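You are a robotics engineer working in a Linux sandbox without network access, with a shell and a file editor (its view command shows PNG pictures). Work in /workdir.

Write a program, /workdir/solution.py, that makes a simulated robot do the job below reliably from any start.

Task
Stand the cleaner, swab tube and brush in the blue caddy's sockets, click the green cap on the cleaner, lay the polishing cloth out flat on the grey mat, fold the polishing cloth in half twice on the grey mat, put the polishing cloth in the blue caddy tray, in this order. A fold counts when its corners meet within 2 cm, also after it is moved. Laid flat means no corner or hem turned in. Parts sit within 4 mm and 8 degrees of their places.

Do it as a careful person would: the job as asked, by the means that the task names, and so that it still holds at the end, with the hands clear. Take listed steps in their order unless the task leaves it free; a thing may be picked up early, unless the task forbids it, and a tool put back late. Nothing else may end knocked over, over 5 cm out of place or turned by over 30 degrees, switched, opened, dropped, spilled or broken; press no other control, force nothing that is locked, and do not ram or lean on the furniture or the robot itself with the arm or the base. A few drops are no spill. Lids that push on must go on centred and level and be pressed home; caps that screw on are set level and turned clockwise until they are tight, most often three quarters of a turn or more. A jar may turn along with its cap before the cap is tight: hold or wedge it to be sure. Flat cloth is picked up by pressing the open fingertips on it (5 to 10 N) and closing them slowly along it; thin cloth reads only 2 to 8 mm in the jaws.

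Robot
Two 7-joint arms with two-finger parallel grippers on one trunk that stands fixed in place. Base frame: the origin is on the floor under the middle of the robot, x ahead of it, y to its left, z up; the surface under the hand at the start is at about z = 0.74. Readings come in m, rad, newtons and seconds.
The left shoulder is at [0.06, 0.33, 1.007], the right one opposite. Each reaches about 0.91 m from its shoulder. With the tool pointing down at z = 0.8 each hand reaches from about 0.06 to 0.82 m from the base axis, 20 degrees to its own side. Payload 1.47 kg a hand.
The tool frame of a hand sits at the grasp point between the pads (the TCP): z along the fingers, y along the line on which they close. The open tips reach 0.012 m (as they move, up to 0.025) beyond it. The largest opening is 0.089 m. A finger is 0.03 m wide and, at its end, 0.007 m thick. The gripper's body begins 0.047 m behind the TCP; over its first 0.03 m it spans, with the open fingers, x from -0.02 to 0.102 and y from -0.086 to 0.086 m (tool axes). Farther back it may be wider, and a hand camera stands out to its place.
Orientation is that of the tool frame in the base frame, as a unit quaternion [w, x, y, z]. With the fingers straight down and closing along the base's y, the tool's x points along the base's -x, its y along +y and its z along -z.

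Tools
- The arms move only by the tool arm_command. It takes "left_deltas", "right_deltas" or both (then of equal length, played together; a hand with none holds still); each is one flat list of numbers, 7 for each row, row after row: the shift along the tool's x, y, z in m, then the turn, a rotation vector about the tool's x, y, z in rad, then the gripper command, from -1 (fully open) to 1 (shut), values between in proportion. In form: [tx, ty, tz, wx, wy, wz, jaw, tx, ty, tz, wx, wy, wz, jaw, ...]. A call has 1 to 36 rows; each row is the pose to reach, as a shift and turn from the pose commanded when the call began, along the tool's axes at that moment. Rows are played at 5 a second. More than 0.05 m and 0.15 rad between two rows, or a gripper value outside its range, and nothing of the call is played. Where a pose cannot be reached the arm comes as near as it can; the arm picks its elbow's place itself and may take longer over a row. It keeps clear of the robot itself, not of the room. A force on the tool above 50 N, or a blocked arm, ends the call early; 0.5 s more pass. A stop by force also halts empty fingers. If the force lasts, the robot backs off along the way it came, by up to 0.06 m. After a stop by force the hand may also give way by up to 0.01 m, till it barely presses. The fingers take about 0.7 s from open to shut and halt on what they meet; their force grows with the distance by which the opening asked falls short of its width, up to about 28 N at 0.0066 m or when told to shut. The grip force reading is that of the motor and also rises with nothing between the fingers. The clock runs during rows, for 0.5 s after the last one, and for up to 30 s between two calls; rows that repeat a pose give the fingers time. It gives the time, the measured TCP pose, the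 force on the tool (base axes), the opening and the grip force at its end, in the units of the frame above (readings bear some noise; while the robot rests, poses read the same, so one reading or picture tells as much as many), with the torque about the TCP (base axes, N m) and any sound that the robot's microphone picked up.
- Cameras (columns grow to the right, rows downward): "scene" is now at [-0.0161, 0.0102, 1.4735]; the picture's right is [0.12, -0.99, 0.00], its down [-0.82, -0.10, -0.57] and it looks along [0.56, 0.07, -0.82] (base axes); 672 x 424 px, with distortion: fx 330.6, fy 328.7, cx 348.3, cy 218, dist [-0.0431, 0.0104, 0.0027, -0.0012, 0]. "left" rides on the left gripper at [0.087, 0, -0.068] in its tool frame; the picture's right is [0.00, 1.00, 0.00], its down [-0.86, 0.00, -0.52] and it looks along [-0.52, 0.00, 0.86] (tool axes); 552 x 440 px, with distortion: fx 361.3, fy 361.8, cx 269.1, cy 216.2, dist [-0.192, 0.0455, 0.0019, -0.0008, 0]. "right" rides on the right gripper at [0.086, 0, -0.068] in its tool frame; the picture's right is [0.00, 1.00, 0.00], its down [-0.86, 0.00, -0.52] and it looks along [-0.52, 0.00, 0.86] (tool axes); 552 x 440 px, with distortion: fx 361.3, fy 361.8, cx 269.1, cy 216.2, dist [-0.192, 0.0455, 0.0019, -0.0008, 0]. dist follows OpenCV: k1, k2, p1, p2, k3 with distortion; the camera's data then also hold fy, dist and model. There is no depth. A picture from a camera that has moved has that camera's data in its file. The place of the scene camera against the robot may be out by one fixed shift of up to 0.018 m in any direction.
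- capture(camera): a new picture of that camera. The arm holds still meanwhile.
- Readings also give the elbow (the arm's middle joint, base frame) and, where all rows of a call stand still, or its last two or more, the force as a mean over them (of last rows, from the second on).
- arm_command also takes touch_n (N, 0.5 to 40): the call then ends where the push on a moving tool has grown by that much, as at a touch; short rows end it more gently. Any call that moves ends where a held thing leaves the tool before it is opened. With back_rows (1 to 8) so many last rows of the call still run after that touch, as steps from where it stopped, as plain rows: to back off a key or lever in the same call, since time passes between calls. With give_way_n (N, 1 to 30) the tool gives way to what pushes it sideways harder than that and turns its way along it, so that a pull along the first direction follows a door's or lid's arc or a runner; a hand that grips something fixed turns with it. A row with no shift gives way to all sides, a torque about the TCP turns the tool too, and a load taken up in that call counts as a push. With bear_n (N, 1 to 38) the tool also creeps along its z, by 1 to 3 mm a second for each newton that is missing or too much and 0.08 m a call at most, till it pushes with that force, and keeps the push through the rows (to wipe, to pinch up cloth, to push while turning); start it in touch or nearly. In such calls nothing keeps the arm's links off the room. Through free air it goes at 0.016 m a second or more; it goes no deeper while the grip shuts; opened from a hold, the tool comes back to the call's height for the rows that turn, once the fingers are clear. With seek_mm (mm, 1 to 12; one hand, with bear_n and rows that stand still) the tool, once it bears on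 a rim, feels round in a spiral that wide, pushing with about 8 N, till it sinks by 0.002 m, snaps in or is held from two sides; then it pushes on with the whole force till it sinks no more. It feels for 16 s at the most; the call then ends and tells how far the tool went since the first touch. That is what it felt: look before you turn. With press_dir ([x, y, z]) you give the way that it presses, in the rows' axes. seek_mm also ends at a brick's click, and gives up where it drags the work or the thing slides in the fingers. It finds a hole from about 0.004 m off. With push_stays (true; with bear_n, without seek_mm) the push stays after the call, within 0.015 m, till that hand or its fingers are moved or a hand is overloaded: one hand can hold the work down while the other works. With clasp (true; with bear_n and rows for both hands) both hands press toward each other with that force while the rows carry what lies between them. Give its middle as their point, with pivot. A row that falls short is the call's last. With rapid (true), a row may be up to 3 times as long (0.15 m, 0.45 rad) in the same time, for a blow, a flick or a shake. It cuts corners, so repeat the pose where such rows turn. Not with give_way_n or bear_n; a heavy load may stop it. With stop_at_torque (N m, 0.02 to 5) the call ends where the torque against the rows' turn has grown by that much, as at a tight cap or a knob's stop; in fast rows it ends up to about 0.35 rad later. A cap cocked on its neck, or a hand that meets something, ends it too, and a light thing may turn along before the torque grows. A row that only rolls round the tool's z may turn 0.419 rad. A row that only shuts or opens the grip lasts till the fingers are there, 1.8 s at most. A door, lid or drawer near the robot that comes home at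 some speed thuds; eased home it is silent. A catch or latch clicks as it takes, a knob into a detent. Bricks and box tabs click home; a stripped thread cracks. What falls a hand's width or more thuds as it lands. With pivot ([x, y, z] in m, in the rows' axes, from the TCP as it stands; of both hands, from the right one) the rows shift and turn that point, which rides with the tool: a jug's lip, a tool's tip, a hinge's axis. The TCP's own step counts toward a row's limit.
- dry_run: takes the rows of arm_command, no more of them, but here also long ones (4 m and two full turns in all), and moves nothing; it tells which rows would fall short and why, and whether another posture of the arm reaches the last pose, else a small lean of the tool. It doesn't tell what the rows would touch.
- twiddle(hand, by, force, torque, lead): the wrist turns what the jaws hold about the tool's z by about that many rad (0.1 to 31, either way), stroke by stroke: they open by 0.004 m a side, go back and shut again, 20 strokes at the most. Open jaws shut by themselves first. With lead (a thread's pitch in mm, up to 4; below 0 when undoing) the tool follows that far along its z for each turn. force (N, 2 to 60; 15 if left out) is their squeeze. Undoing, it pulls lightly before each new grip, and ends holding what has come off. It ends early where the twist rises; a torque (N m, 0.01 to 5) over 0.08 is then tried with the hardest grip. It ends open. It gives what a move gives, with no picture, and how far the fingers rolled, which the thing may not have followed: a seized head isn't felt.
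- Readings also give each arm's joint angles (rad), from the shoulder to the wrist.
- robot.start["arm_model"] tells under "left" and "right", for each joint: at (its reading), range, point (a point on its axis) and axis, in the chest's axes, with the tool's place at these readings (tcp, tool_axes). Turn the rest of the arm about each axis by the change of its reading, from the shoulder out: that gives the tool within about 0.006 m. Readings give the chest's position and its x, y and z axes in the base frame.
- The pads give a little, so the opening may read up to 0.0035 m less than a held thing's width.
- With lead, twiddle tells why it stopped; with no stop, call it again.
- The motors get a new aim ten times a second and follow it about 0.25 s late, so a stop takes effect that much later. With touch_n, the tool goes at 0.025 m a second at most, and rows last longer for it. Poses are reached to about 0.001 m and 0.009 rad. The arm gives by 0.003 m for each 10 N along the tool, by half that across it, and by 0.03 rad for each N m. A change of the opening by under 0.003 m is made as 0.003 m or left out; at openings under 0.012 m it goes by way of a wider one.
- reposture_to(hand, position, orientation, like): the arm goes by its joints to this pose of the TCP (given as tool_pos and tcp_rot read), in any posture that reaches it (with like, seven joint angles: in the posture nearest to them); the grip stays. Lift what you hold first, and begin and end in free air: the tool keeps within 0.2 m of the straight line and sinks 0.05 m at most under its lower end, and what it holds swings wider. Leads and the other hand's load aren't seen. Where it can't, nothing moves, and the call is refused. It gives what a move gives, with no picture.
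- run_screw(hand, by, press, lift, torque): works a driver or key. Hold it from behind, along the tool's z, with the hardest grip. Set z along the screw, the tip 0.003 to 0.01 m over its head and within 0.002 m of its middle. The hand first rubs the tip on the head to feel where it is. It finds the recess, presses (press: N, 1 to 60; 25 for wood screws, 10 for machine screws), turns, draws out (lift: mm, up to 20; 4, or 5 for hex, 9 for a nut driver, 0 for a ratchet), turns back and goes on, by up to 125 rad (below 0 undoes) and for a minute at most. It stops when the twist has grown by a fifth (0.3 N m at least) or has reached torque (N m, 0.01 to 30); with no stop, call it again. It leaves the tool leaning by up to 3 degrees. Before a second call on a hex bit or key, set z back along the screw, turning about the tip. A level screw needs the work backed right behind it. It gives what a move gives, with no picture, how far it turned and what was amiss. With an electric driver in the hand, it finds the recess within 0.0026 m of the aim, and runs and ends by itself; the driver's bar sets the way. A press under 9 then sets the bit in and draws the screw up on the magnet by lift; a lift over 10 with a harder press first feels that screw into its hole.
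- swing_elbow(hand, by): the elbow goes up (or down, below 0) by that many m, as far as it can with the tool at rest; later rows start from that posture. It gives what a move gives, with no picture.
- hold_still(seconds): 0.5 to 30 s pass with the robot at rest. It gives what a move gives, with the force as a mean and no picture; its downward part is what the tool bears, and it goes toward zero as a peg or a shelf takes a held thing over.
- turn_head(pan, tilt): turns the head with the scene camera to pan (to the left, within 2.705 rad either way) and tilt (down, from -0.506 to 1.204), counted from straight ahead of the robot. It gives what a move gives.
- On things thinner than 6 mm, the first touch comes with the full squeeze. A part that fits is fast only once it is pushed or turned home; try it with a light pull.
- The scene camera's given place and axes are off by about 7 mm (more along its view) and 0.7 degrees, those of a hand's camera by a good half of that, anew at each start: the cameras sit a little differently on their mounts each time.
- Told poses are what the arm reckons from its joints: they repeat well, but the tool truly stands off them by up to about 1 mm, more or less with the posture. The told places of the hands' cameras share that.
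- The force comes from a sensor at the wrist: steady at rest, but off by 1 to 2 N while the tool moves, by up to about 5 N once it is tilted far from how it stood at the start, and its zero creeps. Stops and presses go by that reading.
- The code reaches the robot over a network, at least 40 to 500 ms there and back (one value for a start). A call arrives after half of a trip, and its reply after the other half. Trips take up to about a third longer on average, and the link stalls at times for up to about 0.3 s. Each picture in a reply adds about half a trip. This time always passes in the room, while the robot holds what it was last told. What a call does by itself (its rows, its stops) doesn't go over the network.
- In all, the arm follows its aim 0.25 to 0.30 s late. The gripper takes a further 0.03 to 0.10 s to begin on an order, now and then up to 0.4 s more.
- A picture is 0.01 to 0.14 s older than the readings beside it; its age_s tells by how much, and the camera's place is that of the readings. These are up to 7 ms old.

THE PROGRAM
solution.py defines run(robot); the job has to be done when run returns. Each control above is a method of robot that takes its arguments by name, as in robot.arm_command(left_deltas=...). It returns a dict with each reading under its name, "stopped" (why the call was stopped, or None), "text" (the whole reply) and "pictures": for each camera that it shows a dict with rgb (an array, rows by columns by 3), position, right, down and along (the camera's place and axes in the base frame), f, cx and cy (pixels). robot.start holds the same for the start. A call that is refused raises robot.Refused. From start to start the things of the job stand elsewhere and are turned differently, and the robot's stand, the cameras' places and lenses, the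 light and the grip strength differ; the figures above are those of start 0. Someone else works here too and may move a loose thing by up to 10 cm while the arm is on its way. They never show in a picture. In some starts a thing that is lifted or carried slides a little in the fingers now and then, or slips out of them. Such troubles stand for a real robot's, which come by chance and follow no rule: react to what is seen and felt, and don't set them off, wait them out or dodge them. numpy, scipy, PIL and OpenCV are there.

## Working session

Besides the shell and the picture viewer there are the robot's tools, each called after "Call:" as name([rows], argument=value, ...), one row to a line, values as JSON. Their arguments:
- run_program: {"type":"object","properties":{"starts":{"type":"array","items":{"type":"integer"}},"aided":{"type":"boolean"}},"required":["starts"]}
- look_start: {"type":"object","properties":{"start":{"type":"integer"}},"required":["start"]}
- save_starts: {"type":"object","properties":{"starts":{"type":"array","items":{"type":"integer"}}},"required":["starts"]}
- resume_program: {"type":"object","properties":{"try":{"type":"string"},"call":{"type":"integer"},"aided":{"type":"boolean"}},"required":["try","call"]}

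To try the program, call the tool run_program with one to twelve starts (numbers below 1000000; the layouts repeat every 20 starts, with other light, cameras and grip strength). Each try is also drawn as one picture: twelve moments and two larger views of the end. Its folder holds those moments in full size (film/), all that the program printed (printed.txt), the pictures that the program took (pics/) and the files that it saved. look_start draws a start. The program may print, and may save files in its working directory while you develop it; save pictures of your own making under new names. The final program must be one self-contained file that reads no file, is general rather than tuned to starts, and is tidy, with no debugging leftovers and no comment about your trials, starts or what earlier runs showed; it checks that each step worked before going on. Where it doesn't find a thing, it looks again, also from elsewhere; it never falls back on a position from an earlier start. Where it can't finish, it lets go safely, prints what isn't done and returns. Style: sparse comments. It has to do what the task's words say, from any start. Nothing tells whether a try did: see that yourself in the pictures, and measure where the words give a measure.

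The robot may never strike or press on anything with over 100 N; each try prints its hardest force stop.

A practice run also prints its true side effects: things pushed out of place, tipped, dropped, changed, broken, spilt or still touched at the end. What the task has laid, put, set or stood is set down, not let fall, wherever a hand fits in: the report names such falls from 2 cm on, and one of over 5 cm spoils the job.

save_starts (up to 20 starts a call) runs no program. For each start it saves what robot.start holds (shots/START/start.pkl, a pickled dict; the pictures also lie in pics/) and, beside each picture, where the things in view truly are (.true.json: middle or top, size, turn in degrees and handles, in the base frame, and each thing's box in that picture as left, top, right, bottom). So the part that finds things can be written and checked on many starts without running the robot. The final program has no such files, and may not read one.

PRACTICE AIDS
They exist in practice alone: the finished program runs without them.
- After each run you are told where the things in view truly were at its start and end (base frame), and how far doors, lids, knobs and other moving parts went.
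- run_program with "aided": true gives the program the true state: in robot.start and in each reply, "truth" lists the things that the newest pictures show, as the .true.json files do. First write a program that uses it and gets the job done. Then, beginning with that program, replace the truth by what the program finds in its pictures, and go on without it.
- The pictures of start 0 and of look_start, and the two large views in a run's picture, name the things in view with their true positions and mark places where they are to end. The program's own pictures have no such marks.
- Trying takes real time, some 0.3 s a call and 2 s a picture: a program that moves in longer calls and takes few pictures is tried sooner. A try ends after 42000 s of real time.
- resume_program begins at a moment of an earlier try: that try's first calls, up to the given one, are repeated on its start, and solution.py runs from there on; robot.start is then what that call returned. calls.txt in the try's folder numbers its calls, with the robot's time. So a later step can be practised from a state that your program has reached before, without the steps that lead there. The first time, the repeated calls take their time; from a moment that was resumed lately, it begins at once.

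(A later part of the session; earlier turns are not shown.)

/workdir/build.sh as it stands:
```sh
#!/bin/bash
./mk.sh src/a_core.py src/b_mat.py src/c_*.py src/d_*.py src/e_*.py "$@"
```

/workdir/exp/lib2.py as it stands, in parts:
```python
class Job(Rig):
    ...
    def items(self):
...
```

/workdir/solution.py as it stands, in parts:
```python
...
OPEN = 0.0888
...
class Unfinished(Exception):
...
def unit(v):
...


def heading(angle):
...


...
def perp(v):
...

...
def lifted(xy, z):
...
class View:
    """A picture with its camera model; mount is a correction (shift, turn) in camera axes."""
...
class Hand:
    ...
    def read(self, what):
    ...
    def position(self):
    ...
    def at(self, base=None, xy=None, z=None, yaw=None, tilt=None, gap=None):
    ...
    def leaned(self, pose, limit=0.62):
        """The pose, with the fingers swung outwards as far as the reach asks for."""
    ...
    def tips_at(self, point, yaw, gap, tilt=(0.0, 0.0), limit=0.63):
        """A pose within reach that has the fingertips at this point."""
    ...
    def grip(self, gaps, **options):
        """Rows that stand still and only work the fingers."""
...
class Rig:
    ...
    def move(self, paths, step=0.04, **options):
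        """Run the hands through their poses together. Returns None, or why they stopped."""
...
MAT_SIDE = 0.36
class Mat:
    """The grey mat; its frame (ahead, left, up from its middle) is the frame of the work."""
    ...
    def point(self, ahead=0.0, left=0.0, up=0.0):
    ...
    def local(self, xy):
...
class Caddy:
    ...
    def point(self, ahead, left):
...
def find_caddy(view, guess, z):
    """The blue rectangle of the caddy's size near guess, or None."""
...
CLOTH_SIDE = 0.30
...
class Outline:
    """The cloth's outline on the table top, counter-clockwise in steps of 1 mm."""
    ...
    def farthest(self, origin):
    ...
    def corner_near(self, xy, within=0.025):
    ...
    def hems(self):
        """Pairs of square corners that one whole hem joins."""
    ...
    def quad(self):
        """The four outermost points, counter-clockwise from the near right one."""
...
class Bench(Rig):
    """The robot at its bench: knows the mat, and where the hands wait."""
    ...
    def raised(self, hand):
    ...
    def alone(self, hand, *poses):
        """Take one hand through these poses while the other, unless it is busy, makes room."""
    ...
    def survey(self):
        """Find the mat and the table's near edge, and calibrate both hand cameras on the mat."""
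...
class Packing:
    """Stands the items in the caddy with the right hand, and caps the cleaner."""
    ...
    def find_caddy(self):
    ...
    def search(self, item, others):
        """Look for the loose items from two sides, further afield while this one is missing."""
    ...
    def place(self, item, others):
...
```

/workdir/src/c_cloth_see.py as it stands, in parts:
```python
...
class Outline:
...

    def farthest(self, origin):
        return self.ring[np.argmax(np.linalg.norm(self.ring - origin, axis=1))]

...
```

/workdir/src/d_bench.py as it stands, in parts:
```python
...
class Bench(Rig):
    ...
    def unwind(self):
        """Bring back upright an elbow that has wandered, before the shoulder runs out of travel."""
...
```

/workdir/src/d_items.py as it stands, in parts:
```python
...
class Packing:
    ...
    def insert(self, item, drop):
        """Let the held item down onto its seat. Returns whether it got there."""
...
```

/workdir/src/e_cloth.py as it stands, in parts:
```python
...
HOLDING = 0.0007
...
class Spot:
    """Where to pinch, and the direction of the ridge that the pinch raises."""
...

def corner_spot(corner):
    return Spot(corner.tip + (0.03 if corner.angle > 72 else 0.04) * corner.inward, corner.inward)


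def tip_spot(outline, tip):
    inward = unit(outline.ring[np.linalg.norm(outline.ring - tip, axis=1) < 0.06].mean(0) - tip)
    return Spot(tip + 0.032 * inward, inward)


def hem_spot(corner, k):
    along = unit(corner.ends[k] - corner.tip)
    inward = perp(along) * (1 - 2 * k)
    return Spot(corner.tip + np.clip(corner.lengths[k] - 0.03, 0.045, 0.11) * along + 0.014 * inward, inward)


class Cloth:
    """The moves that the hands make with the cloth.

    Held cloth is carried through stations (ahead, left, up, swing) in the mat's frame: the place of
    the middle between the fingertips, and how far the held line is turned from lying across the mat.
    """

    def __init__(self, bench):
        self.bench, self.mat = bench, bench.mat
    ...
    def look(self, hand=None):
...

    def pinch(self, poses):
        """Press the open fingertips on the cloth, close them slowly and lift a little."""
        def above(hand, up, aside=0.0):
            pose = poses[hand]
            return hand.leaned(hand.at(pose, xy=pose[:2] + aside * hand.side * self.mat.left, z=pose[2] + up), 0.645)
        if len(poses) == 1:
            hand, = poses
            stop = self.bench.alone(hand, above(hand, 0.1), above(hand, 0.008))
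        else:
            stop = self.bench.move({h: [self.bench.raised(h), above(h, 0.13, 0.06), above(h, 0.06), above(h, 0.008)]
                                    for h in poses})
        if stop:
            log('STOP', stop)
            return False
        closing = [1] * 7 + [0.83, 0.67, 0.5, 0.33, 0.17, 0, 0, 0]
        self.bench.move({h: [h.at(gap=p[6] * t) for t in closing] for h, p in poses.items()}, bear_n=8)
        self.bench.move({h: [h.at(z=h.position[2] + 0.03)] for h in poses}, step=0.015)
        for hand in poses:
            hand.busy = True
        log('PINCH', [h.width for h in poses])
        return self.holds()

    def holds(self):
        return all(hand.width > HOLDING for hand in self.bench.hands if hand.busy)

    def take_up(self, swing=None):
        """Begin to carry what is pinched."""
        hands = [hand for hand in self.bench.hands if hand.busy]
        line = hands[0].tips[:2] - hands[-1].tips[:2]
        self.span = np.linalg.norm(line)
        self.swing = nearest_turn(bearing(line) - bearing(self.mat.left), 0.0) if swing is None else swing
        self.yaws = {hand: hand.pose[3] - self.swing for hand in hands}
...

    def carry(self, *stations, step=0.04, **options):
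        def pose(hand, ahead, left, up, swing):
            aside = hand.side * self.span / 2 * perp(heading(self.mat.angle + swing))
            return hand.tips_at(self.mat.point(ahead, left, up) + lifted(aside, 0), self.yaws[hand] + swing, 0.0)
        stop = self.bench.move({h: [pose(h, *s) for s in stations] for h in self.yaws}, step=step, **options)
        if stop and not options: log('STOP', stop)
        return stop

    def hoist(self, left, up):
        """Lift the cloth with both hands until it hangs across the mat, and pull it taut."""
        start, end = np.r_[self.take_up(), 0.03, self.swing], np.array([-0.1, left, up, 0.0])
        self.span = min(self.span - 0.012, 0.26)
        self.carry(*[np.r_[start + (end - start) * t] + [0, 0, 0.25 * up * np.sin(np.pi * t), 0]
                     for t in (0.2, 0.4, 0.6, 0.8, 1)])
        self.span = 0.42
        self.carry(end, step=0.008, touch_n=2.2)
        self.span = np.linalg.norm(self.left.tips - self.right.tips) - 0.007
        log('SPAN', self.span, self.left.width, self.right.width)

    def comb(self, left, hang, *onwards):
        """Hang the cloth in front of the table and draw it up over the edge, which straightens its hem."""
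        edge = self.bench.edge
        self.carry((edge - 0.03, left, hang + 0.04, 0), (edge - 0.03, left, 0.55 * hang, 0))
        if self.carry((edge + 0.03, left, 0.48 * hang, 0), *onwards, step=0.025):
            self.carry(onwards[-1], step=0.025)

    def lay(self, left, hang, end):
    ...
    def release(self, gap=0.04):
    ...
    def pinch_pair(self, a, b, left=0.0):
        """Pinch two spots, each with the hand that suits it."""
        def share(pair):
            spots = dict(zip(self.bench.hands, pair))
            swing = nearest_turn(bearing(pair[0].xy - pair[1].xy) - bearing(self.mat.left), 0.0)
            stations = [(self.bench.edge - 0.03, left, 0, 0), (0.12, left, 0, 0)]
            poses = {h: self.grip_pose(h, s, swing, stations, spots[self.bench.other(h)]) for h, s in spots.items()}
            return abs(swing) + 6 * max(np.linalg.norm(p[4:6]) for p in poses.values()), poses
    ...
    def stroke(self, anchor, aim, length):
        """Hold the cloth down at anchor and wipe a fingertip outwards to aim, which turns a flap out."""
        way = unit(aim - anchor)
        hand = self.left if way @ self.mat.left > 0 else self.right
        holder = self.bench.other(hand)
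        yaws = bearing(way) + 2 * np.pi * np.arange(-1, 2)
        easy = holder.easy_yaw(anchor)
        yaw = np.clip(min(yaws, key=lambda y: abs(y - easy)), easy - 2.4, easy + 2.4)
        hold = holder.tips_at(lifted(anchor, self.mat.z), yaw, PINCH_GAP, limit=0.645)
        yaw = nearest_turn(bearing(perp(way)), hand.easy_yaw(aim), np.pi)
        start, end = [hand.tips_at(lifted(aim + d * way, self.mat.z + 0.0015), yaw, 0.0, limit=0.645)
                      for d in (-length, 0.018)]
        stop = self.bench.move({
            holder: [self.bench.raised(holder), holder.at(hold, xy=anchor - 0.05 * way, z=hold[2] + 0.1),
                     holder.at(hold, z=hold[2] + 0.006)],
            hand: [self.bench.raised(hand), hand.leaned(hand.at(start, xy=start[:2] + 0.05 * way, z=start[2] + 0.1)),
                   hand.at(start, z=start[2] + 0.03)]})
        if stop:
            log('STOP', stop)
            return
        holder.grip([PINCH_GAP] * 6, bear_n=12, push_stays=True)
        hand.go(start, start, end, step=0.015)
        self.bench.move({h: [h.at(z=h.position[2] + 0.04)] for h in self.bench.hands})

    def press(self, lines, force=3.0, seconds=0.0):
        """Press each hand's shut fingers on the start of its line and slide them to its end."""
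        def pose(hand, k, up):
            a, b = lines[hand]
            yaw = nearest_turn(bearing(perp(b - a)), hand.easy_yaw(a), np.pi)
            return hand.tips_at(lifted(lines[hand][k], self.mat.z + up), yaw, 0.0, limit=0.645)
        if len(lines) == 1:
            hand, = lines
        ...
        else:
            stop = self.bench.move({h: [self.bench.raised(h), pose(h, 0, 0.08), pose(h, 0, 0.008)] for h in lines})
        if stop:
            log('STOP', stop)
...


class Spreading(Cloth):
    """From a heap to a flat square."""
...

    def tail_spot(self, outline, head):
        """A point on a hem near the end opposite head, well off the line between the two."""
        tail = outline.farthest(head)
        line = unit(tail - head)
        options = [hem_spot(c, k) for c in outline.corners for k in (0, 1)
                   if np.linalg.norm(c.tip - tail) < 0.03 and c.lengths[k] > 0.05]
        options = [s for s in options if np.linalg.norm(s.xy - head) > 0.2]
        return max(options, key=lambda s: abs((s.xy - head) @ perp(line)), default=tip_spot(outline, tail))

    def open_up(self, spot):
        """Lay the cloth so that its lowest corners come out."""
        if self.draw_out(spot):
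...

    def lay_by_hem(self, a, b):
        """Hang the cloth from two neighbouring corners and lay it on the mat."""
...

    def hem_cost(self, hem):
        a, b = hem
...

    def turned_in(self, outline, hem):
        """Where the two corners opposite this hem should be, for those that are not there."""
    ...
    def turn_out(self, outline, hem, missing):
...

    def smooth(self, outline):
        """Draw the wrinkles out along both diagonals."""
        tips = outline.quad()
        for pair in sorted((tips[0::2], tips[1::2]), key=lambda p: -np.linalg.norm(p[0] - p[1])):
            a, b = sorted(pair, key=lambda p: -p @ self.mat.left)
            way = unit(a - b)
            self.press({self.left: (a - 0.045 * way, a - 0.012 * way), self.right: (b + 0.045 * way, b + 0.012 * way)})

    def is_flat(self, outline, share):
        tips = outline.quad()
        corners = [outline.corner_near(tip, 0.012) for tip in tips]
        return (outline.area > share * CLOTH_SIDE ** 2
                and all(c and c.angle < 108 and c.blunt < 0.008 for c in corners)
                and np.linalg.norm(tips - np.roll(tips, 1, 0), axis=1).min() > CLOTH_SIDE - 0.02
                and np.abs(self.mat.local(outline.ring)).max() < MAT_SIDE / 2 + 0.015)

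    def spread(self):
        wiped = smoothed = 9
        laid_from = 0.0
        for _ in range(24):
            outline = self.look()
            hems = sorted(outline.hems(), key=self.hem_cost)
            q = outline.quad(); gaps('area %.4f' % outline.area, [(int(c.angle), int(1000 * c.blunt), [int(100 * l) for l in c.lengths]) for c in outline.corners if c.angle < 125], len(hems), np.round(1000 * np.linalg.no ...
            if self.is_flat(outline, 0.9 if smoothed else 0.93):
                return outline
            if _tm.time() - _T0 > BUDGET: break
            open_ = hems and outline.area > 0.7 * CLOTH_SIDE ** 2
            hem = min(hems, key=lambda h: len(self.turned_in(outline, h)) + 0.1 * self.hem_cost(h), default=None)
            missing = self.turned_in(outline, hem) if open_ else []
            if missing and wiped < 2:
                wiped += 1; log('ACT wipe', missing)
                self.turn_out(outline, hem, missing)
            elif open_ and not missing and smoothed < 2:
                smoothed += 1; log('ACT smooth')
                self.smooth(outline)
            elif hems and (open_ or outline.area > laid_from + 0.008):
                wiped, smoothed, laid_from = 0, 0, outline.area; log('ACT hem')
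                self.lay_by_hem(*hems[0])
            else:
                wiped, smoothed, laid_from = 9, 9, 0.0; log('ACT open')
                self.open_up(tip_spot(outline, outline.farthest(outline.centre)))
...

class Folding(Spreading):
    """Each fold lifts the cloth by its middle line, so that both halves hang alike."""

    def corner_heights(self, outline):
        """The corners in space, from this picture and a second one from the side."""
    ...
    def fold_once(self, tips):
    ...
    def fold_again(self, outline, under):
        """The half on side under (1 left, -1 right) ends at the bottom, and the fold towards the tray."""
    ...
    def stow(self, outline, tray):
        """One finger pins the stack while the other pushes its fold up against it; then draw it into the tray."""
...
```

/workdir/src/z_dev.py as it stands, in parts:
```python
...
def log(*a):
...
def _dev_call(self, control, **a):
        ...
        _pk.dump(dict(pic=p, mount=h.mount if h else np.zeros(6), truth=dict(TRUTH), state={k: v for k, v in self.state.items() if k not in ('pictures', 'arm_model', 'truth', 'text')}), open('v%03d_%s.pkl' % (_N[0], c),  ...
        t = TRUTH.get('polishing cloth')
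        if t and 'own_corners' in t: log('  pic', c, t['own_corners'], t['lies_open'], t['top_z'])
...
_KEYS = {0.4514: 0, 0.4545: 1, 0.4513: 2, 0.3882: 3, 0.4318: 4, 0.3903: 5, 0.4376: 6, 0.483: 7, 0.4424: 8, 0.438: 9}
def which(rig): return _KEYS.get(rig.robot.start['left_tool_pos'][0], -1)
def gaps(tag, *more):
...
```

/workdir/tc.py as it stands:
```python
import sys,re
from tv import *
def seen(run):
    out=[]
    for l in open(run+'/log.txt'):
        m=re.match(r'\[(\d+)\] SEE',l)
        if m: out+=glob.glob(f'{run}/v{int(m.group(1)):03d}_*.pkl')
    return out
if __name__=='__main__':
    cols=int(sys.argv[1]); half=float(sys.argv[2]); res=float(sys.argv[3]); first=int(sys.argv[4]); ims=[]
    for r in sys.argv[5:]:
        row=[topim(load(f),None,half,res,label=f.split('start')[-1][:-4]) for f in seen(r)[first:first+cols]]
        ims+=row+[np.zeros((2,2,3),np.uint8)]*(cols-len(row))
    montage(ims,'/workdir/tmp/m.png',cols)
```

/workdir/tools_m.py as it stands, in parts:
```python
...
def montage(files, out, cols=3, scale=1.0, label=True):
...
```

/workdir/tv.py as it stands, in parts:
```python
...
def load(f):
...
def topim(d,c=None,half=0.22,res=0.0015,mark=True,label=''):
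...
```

View /workdir/tmp/m.png

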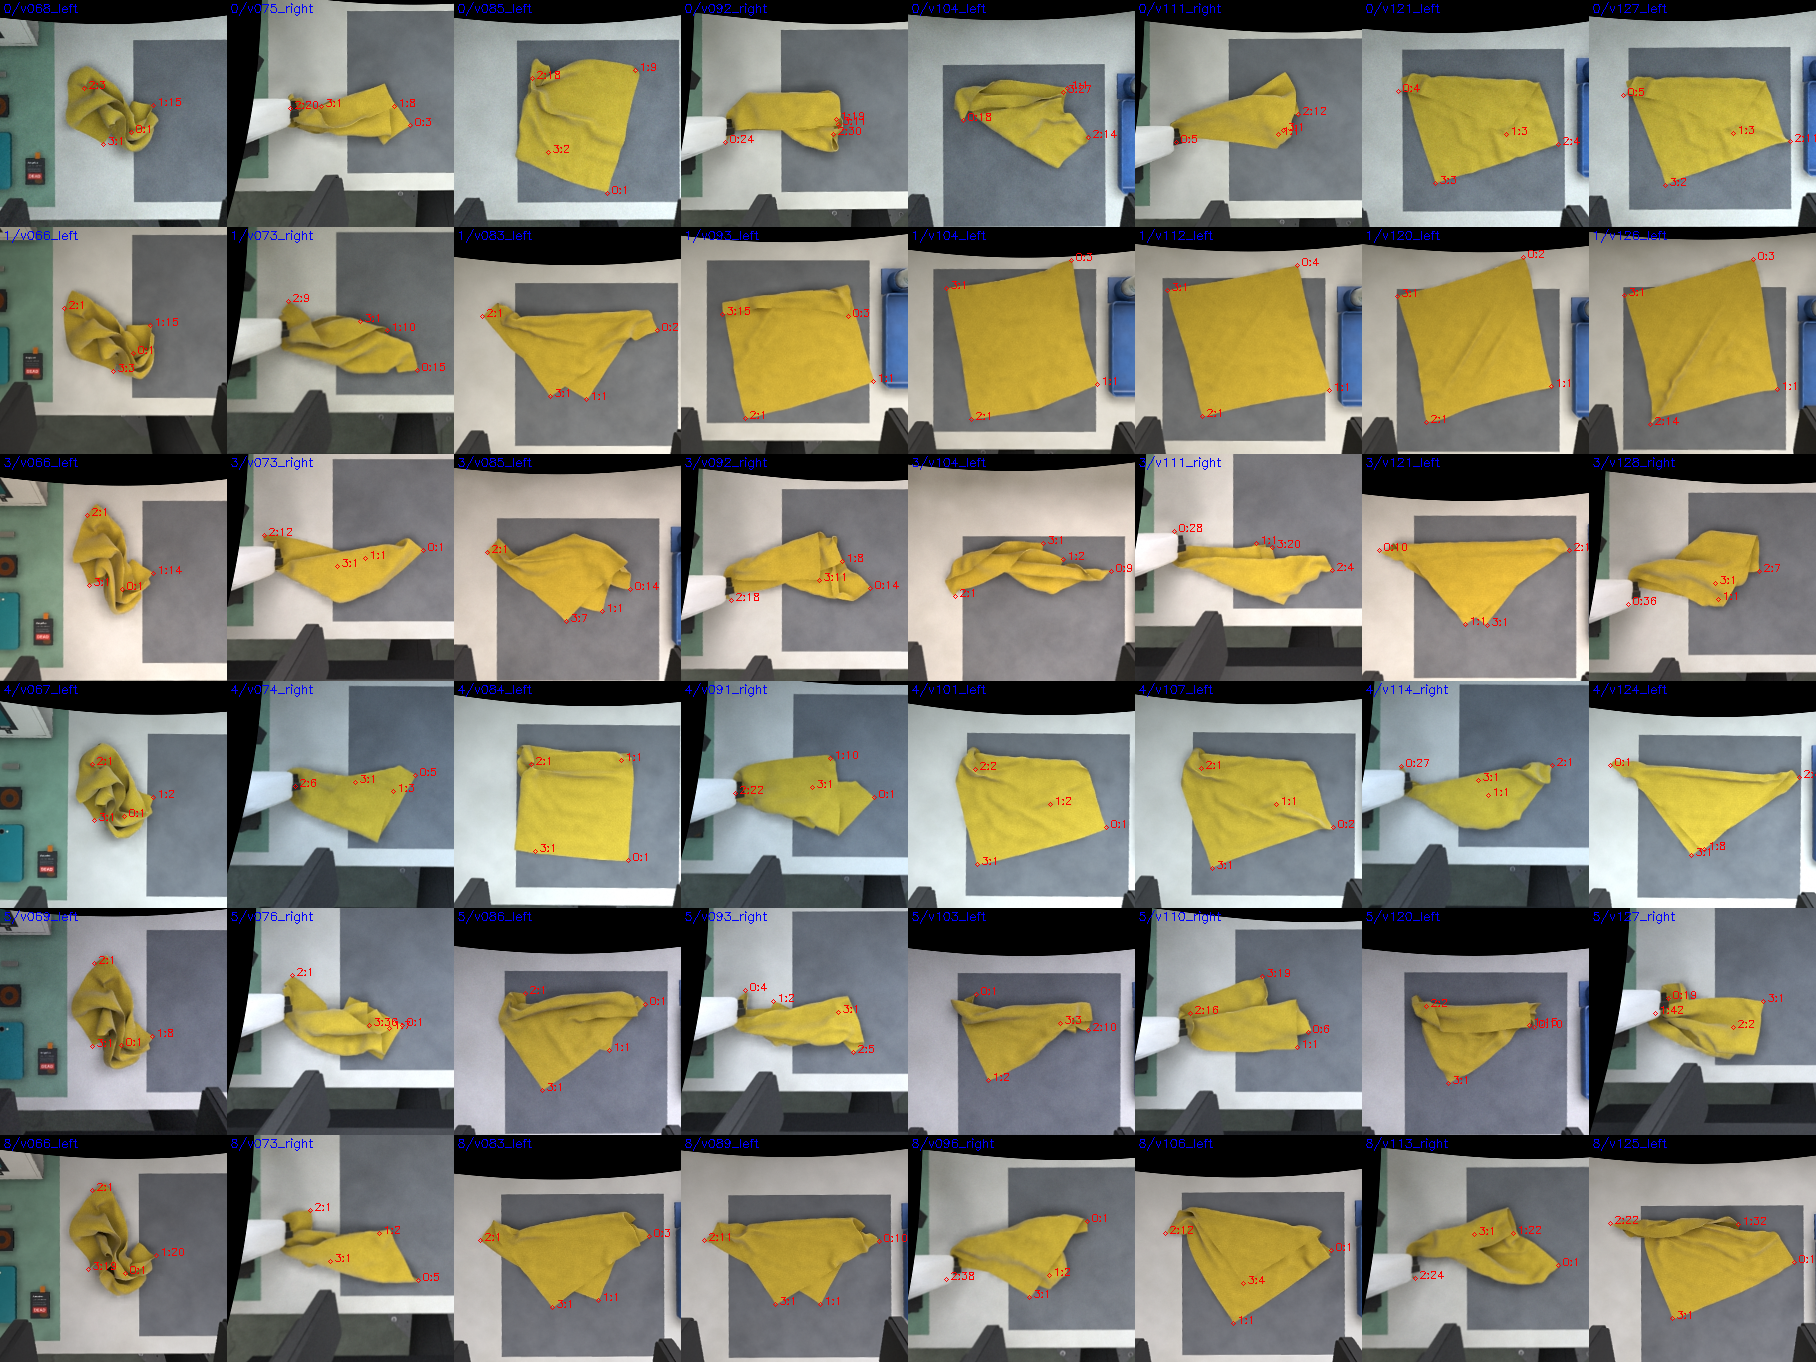

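```bash
cd /workdir
cp src/e_cloth.py exp/e_cloth_v1.py && python - <<'E'
p='/workdir/src/e_cloth.py'; s=open(p).read()
def sub(a,b,new):
    global s
    i=s.index(a); j=s.index(b,i); s=s[:i]+new+s[j:]
sub('def corner_spot','def tip_spot','''def corner_spot(tip, along, inward):
    """Next to a corner, with the ridge along one of its hems."""
    return Spot(tip + 0.019 * along + 0.04 * inward, along)


''')
sub('def hem_spot','class Cloth','''def edge_spot(outline, tip, way, distance):
    """On the outline this far from tip, counter-clockwise for way 1, with the ridge across the edge."""
    index = np.argmin(np.linalg.norm(outline.ring - tip, axis=1)) + way * int(1000 * distance)
    before, here, after = outline.ring[(index + np.array([-15, 0, 15])) % len(outline.ring)]
    inward = perp(unit(after - before))
    return Spot(here + 0.017 * inward, inward)


''')
sub('    def pinch(self, poses)','    def holds','''    def pinch(self, poses):
        """Press the open fingertips on the cloth, close them slowly and lift a little."""
        def above(hand, up, aside=0.0):
            pose = poses[hand]
            return hand.leaned(hand.at(pose, xy=pose[:2] + aside * hand.side * self.mat.left, z=pose[2] + up), 0.645)
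        if len(poses) == 1:
            hand, = poses
            stop = self.bench.alone(hand, above(hand, 0.1), above(hand, 0.008))
        else:
            self.bench.unwind()
            stop = self.bench.move({h: [self.bench.raised(h), above(h, 0.13, 0.06), above(h, 0.06), above(h, 0.008)]
                                    for h in poses})
        if stop:
            log('STOP', stop)
            return False
        hands, closing = list(poses), [1] * 7 + [0.83, 0.67, 0.5, 0.33, 0.17, 0, 0, 0]
        for attempt in range(3):
            if attempt:
                poses = {h: h.at(p, xy=p[:2] + 0.007 * unit(self.where - p[:2]), gap=0.05) for h, p in poses.items()}
                self.bench.move({h: [h.at(z=p[2] + 0.015), above(h, 0.015), above(h, 0.006)] for h, p in poses.items()})
            self.bench.move({h: [h.at(gap=p[6] * t) for t in closing] for h, p in poses.items()}, bear_n=8)
            poses = {h: p for h, p in poses.items() if h.width < HOLDING}
            if not poses:
                break
        self.bench.move({h: [h.at(z=h.position[2] + (0.01 if poses else 0.03))] for h in hands}, step=0.015)
        for hand in hands:
            hand.busy = True
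        log('PINCH', attempt, [h.width for h in hands])
        return self.holds()

''')
sub('    def carry','    def hoist','''    def carry(self, *stations, step=0.04, **options):
        def pose(hand, ahead, left, up, swing):
            aside = hand.side * self.span / 2 * perp(heading(self.mat.angle + swing))
            return hand.tips_at(self.mat.point(ahead, left, up) + lifted(aside, 0), self.yaws[hand] + swing, 0.0)
        stop = self.bench.move({h: [pose(h, *s) for s in stations] for h in self.yaws}, step=step, **options)
        if stop and not options:
            log('STOP', stop)
            self.bench.move({h: [pose(h, *stations[-1])] for h in self.yaws}, step=step)

''')
sub('    def comb','    def lay','''    def comb(self, left, hang, *onwards):
        """Hang the cloth in front of the table and draw it up over the edge, which straightens its hem."""
        edge = self.bench.edge
        self.carry((edge - 0.042, left, hang + 0.04, 0), (edge - 0.042, left, 0.55 * hang, 0))
        self.carry((edge + 0.018, left, 0.48 * hang, 0), *onwards, step=0.025)

''')
s=s.replace("(self.bench.edge - 0.03, left, 0, 0), (0.12","(self.bench.edge - 0.04, left, 0, 0), (0.12")
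s=s.replace('''        way = unit(aim - anchor)
        hand = self.left if''','''        self.bench.unwind()
        way = unit(aim - anchor)
        hand = self.left if''')
s=s.replace('''        else:
            stop = self.bench.move({h: [self.bench.raised(h), pose(h, 0, 0.08)''','''        else:
            self.bench.unwind()
            stop = self.bench.move({h: [self.bench.raised(h), pose(h, 0, 0.08)''')
sub('    def tail_spot','    def open_up','''    def tail_spot(self, outline, head):
        """A point on the edge some way from the end opposite head, well off the line between the two."""
        tail = outline.farthest(head)
        corner = outline.corner_near(tail, 0.02)
        options = [edge_spot(outline, tail, 1 - 2 * k, distance) for k in (0, 1)
                   for distance in np.arange(0.06, max(corner.lengths[k] - 0.02 if corner else 0, 0.125), 0.01)]
        options = [spot for spot in options if np.linalg.norm(spot.xy - head) > 0.2]
        return max(options, default=tip_spot(outline, tail),
                   key=lambda s: abs((s.xy - head) @ perp(unit(tail - head))) + 0.25 * np.linalg.norm(s.xy - tail))

''')
sub('    def lay_by_hem','    def hem_cost','''    def lay_by_edge(self, a, b):
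        """Hang the cloth from two spots on one hem and lay it on the mat. Returns whether they were taken."""
        taken = self.pinch_pair(a, b)
        if taken:
            self.hoist(0.0, 0.31)
            self.lay(0.0, 0.27, 0.1)
            self.where = self.mat.centre
        self.release()
        return taken

    def edge_grips(self, outline):
        """Pairs of spots by which a hem can be taken, the likeliest first."""
        grips = []
        for a, b in sorted(outline.hems(), key=self.hem_cost):
            along = unit(b.tip - a.tip)
            grips.append((corner_spot(a.tip, along, perp(along)), corner_spot(b.tip, -along, perp(along))))
        edges = [(c, k) for c in outline.corners for k in (0, 1)
                 if 70 < c.angle < 115 and c.blunt < 0.02 and c.lengths[k] > 0.2 and outline.area > 0.047]
        for corner, k in sorted(edges, key=lambda e: -min(e[0].lengths[e[1]], 0.27) + 3 * e[0].blunt):
            along, way = unit(corner.ends[k] - corner.tip), 1 - 2 * k
            grips.append((corner_spot(corner.tip, along, way * perp(along)),
                          edge_spot(outline, corner.tip, way, min(corner.lengths[k] - 0.015, 0.25))))
        return grips

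''')
sub('    def smooth','class Folding','''    def smooth(self, outline):
        """Draw the wrinkles out along the near and the far hem."""
        tips = outline.quad()
        for right, left in ((0, 3), (1, 2)):
            ends = {self.left: tips[left], self.right: tips[right]}
            starts = {hand: tip + 0.045 * unit(outline.centre - tip) for hand, tip in ends.items()}
            self.press({hand: (starts[hand], (starts[hand] + ends[hand]) / 2) for hand in ends})

    def shift(self, outline):
        """Slide the cloth to the middle of the mat, and square to it."""
        tips = self.mat.local(outline.quad())
        middle, side = tips.mean(0), unit(tips[2] + tips[3] - tips[0] - tips[1])
        lead = np.clip(-4 * middle[0], -0.08, 0.08)
        self.press({hand: (self.mat.point(*middle + 0.125 * hand.side * side - lead * perp(side))[:2],
                           self.mat.point(lead, 0.127 * hand.side)[:2]) for hand in self.bench.hands})
        self.where = self.mat.centre

    def is_square(self, outline):
        tips = outline.quad()
        corners = [outline.corner_near(tip, 0.012) for tip in tips]
        return (all(c and c.angle < 108 and c.blunt < 0.008 for c in corners)
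                and np.linalg.norm(tips - np.roll(tips, 1, 0), axis=1).min() > CLOTH_SIDE - 0.02)

    def spread(self):
        wiped = smoothed = shifted = failed = 0
        laid_from = 0.0
        for _ in range(30):
            outline = self.look()
            grips = self.edge_grips(outline)
            q = outline.quad(); gaps('area %.4f' % outline.area, [(int(c.angle), int(1000 * c.blunt), [int(100 * l) for l in c.lengths]) for c in outline.corners if c.angle < 125], len(outline.hems()), len(grips), np.round(1000 * np.linalg.norm(q - np.roll(q, 1, 0), axis=1)), np.round(1000 * np.abs(self.mat.local(outline.ring)).max()))
            share = outline.area / CLOTH_SIDE ** 2
            flat = self.is_square(outline) and share > (0.9 if smoothed else 0.92)
            overhang = np.abs(self.mat.local(outline.ring)).max() - MAT_SIDE / 2
            if flat and overhang < (0.015 if shifted else 0.003):
                return outline
            if _tm.time() - _T0 > BUDGET: break
            hem = min(outline.hems(), key=lambda h: len(self.turned_in(outline, h)) + 0.1 * self.hem_cost(h), default=None)
            nearly = hem and share > 0.72
            missing = self.turned_in(outline, hem) if nearly else []
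            if flat and shifted < 3:
                shifted += 1; log('ACT shift')
                self.shift(outline)
            elif missing and wiped < 2:
                wiped += 1; log('ACT wipe', missing)
                self.turn_out(outline, hem, missing)
            elif nearly and not missing and not smoothed:
                smoothed += 1; log('ACT smooth')
                self.smooth(outline)
            elif grips and failed < 2 and (nearly or outline.area > laid_from + 0.004):
                log('ACT hem', failed)
                if self.lay_by_edge(*grips[failed % len(grips)]):
                    wiped, smoothed, shifted, failed, laid_from = 0, 0, 0, 0, outline.area
                else:
                    failed += 1
            else:
                wiped, smoothed, shifted, failed, laid_from = 0, 0, 0, 0, 0.0; log('ACT open')
                self.open_up(tip_spot(outline, outline.farthest(outline.centre)))
        raise Unfinished("the cloth is not laid flat")


''')
open(p,'w').write(s)
E
cat > exp/e19.py <<'E'
BUDGET = 4200; INSET = 0.02; GAP2 = 0.04
def cloth_part(j, c, pk):
    o = c.spread()
    P = c.corner_heights(o); gaps('stereo', np.round(P * 1000))
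    c.fold_once(P[:, :2]); o = c.look(); q = o.quad(); gaps('fold1 %.4f' % o.area, np.round(1000 * np.linalg.norm(q - np.roll(q, 1, 0), axis=1)))
    c.fold_again(o, 1 if P[3, 2] > P[0, 2] else -1); tray = pk.find_caddy().tray; o = c.look(); q = o.quad(); gaps('fold2 %.4f' % o.area, np.round(1000 * np.linalg.norm(q - np.roll(q, 1, 0), axis=1)))
    c.stow(o, tray); o = c.look(); gaps('tray')
def run(robot):
    j = Bench(robot)
    try:
        j.survey(); pk = Packing(j); pk.find_caddy()
        try:
            for item in pk.ORDER: pk.place(item)
        except Exception:
            import traceback; log(traceback.format_exc()); j.right.grip([OPEN] * 4)
        cloth_part(j, Folding(j), pk)
    except Exception:
        import traceback; log(traceback.format_exc())
E
./build.sh src/z_dev.py exp/e19.py && python -m pyflakes solution.py 2>/dev/null | head; cat > tmp/spots.py <<'E'
import sys,glob,re; sys.path.insert(0,'/workdir')
import os; os.chdir('/workdir/tmp')
import solution as S, numpy as np, cv2
from tv import load, topim
from tools_m import montage
import tc
class B: pass
ims=[]
for r in sys.argv[1:]:
    L=open('/workdir/'+r+'/log.txt').read(); m=re.search(r'MAT \[([-\d. ]+)\] ([\d.]+) ([-\d.e]+)',L)
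    c=S.Spreading.__new__(S.Spreading); c.mat=S.Mat(*map(float,m.group(1).split()),0.74,float(m.group(3))); c.bench=B(); c.bench.hands=[B(),B()]
    for h,y in zip(c.bench.hands,(.33,-.33)): h.shoulder=np.array([.06,y,1])
    for f in tc.seen('/workdir/'+r)[1:9]:
        d=load(f); cen=np.array(d['truth']['polishing cloth']['centre'][:2]); o=S.Outline(S.View(d['pic'],d['mount']),cen,0.741)
        im=topim(d,cen,0.25,0.0022,label=f.split('start')[-1][:-4]+' %.3f'%o.area)
        sp=[c.tail_spot(o,np.array(d['state']['left_tool_pos'][:2]))] if 'right' in f else list((c.edge_grips(o) or [[]])[0])
        for s in sp:
            a,b=[tuple(int(v) for v in ((cen+0.25-p)/0.0022)[::-1]) for p in (s.xy-0.015*s.ridge,s.xy+0.015*s.ridge)]; cv2.line(im,a,b,(255,0,0),2)
        ims.append(im)
    ims+=[np.zeros((2,2,3),np.uint8)]*(-len(ims)%8)
montage(ims,'/workdir/tmp/m.png',8)
E
python tmp/spots.py runs/019_start{0,3,5,6,10}
```

```text
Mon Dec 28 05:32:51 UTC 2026
```

View /workdir/tmp/m.png

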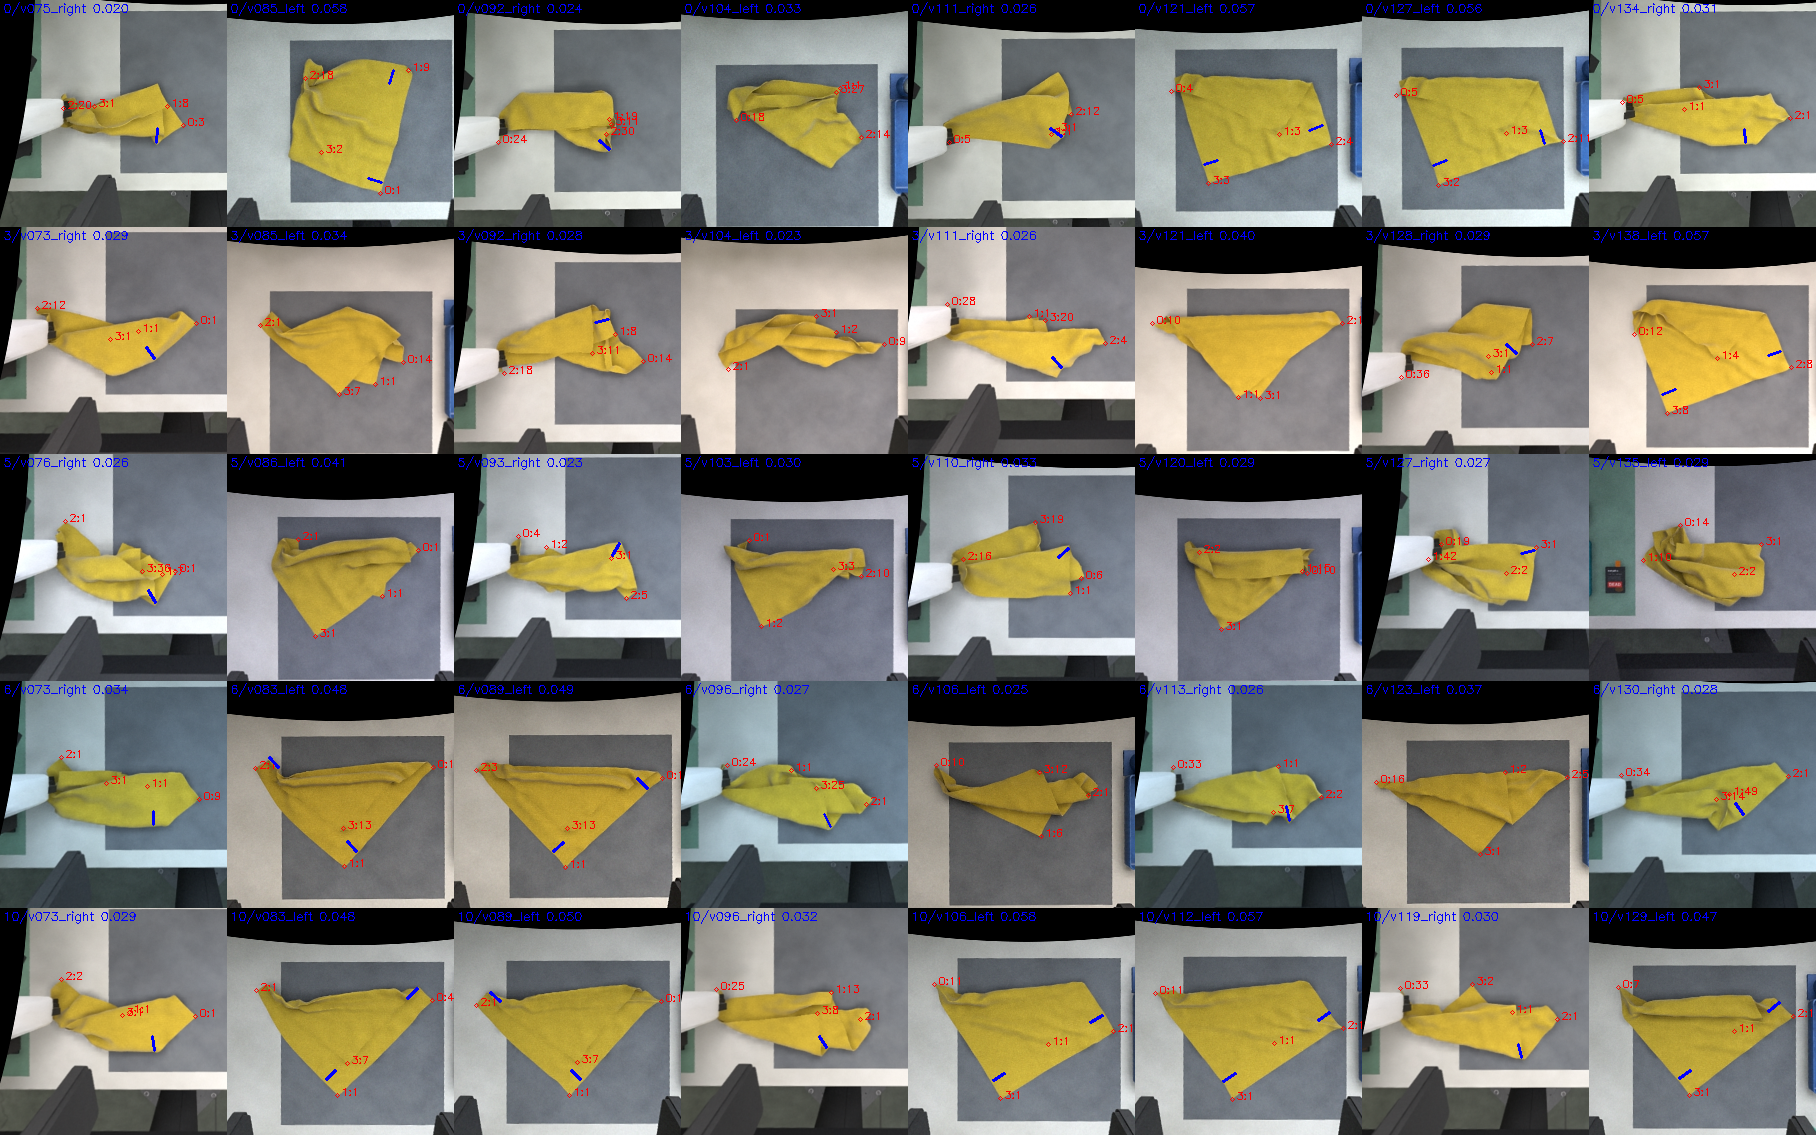

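```bash
cd /workdir && python - <<'E'
p='/workdir/src/e_cloth.py'; s=open(p).read()
def sub(a,b,new):
    global s
    i=s.index(a); j=s.index(b,i); s=s[:i]+new+s[j:]
i=s.index('def edge_spot'); j=s.index('class Cloth'); edge=s[i:j]; s=s[:i]+s[j:]
sub('def corner_spot','def tip_spot',edge+'''def corner_spot(outline, tip, along, way):
    """Next to a corner, with the ridge along the hem that leaves it this way if there is room for that."""
    xy = tip + 0.019 * along + 0.04 * way * perp(along)
    if outline.depth(xy + 0.018 * way * perp(along)) > 0.008:
        return Spot(xy, along)
    return edge_spot(outline, tip, way, 0.05)


''')
s=s.replace("grips.append((corner_spot(a.tip, along, perp(along)), corner_spot(b.tip, -along, perp(along))))","grips.append((corner_spot(outline, a.tip, along, 1), corner_spot(outline, b.tip, -along, -1)))")
s=s.replace("corner_spot(corner.tip, along, way * perp(along))","corner_spot(outline, corner.tip, along, way)")
s=s.replace("outline.area > 0.047","outline.area > 0.044")
s=s.replace('''    def tail_spot(self''','''    def head_spot(self, outline, by_corner):
        corners = [c for c in outline.corners if c.square and min(c.lengths) > 0.07]
        if not (corners and by_corner):
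            return tip_spot(outline, outline.farthest(outline.centre))
        corner = max(corners, key=lambda c: min(c.lengths))
        return corner_spot(outline, corner.tip, corner.edges[0], 1)

    def tail_spot(self''')
s=s.replace('''                self.open_up(tip_spot(outline, outline.farthest(outline.centre)))''','''                opened += 1
                self.open_up(self.head_spot(outline, opened % 3 > 0))''')
s=s.replace("wiped = smoothed = shifted = failed = 0","wiped = smoothed = shifted = failed = opened = 0")
open(p,'w').write(s)
p='/workdir/src/c_cloth_see.py'; s=open(p).read()
s=s.replace('''    def farthest(self''','''    def depth(self, xy):
        """How far inside the outline this point lies."""
        return cv2.pointPolygonTest(self.ring.astype(np.float32), tuple(map(float, xy)), True)

    def farthest(self''')
open(p,'w').write(s)
E
./build.sh src/z_dev.py exp/e19.py && python tmp/spots.py runs/019_start{6,10} && python - <<'E'
import sys,pickle,glob; sys.path.insert(0,'/workdir')
import os; os.chdir('/workdir/tmp')
import solution as S, numpy as np
for k in (19,13,2,14):
    d=pickle.load(open(f'/workdir/shots/{k}/start.pkl','rb'))
    for c in ('left',):
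        o=S.Outline(S.View(d['pictures'][c]),np.array([.55,.25]),0.741); print(k,c,o.area, d['pictures'][c]['rgb'].mean())
E
```

```text
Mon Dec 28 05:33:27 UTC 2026
19 left 0.022407 115.48551410847607
13 left 0.024274999999999998 115.76471234079929
2 left 0.021211 121.37629281949934
14 left 0.022681999999999997 121.10764300614844
```

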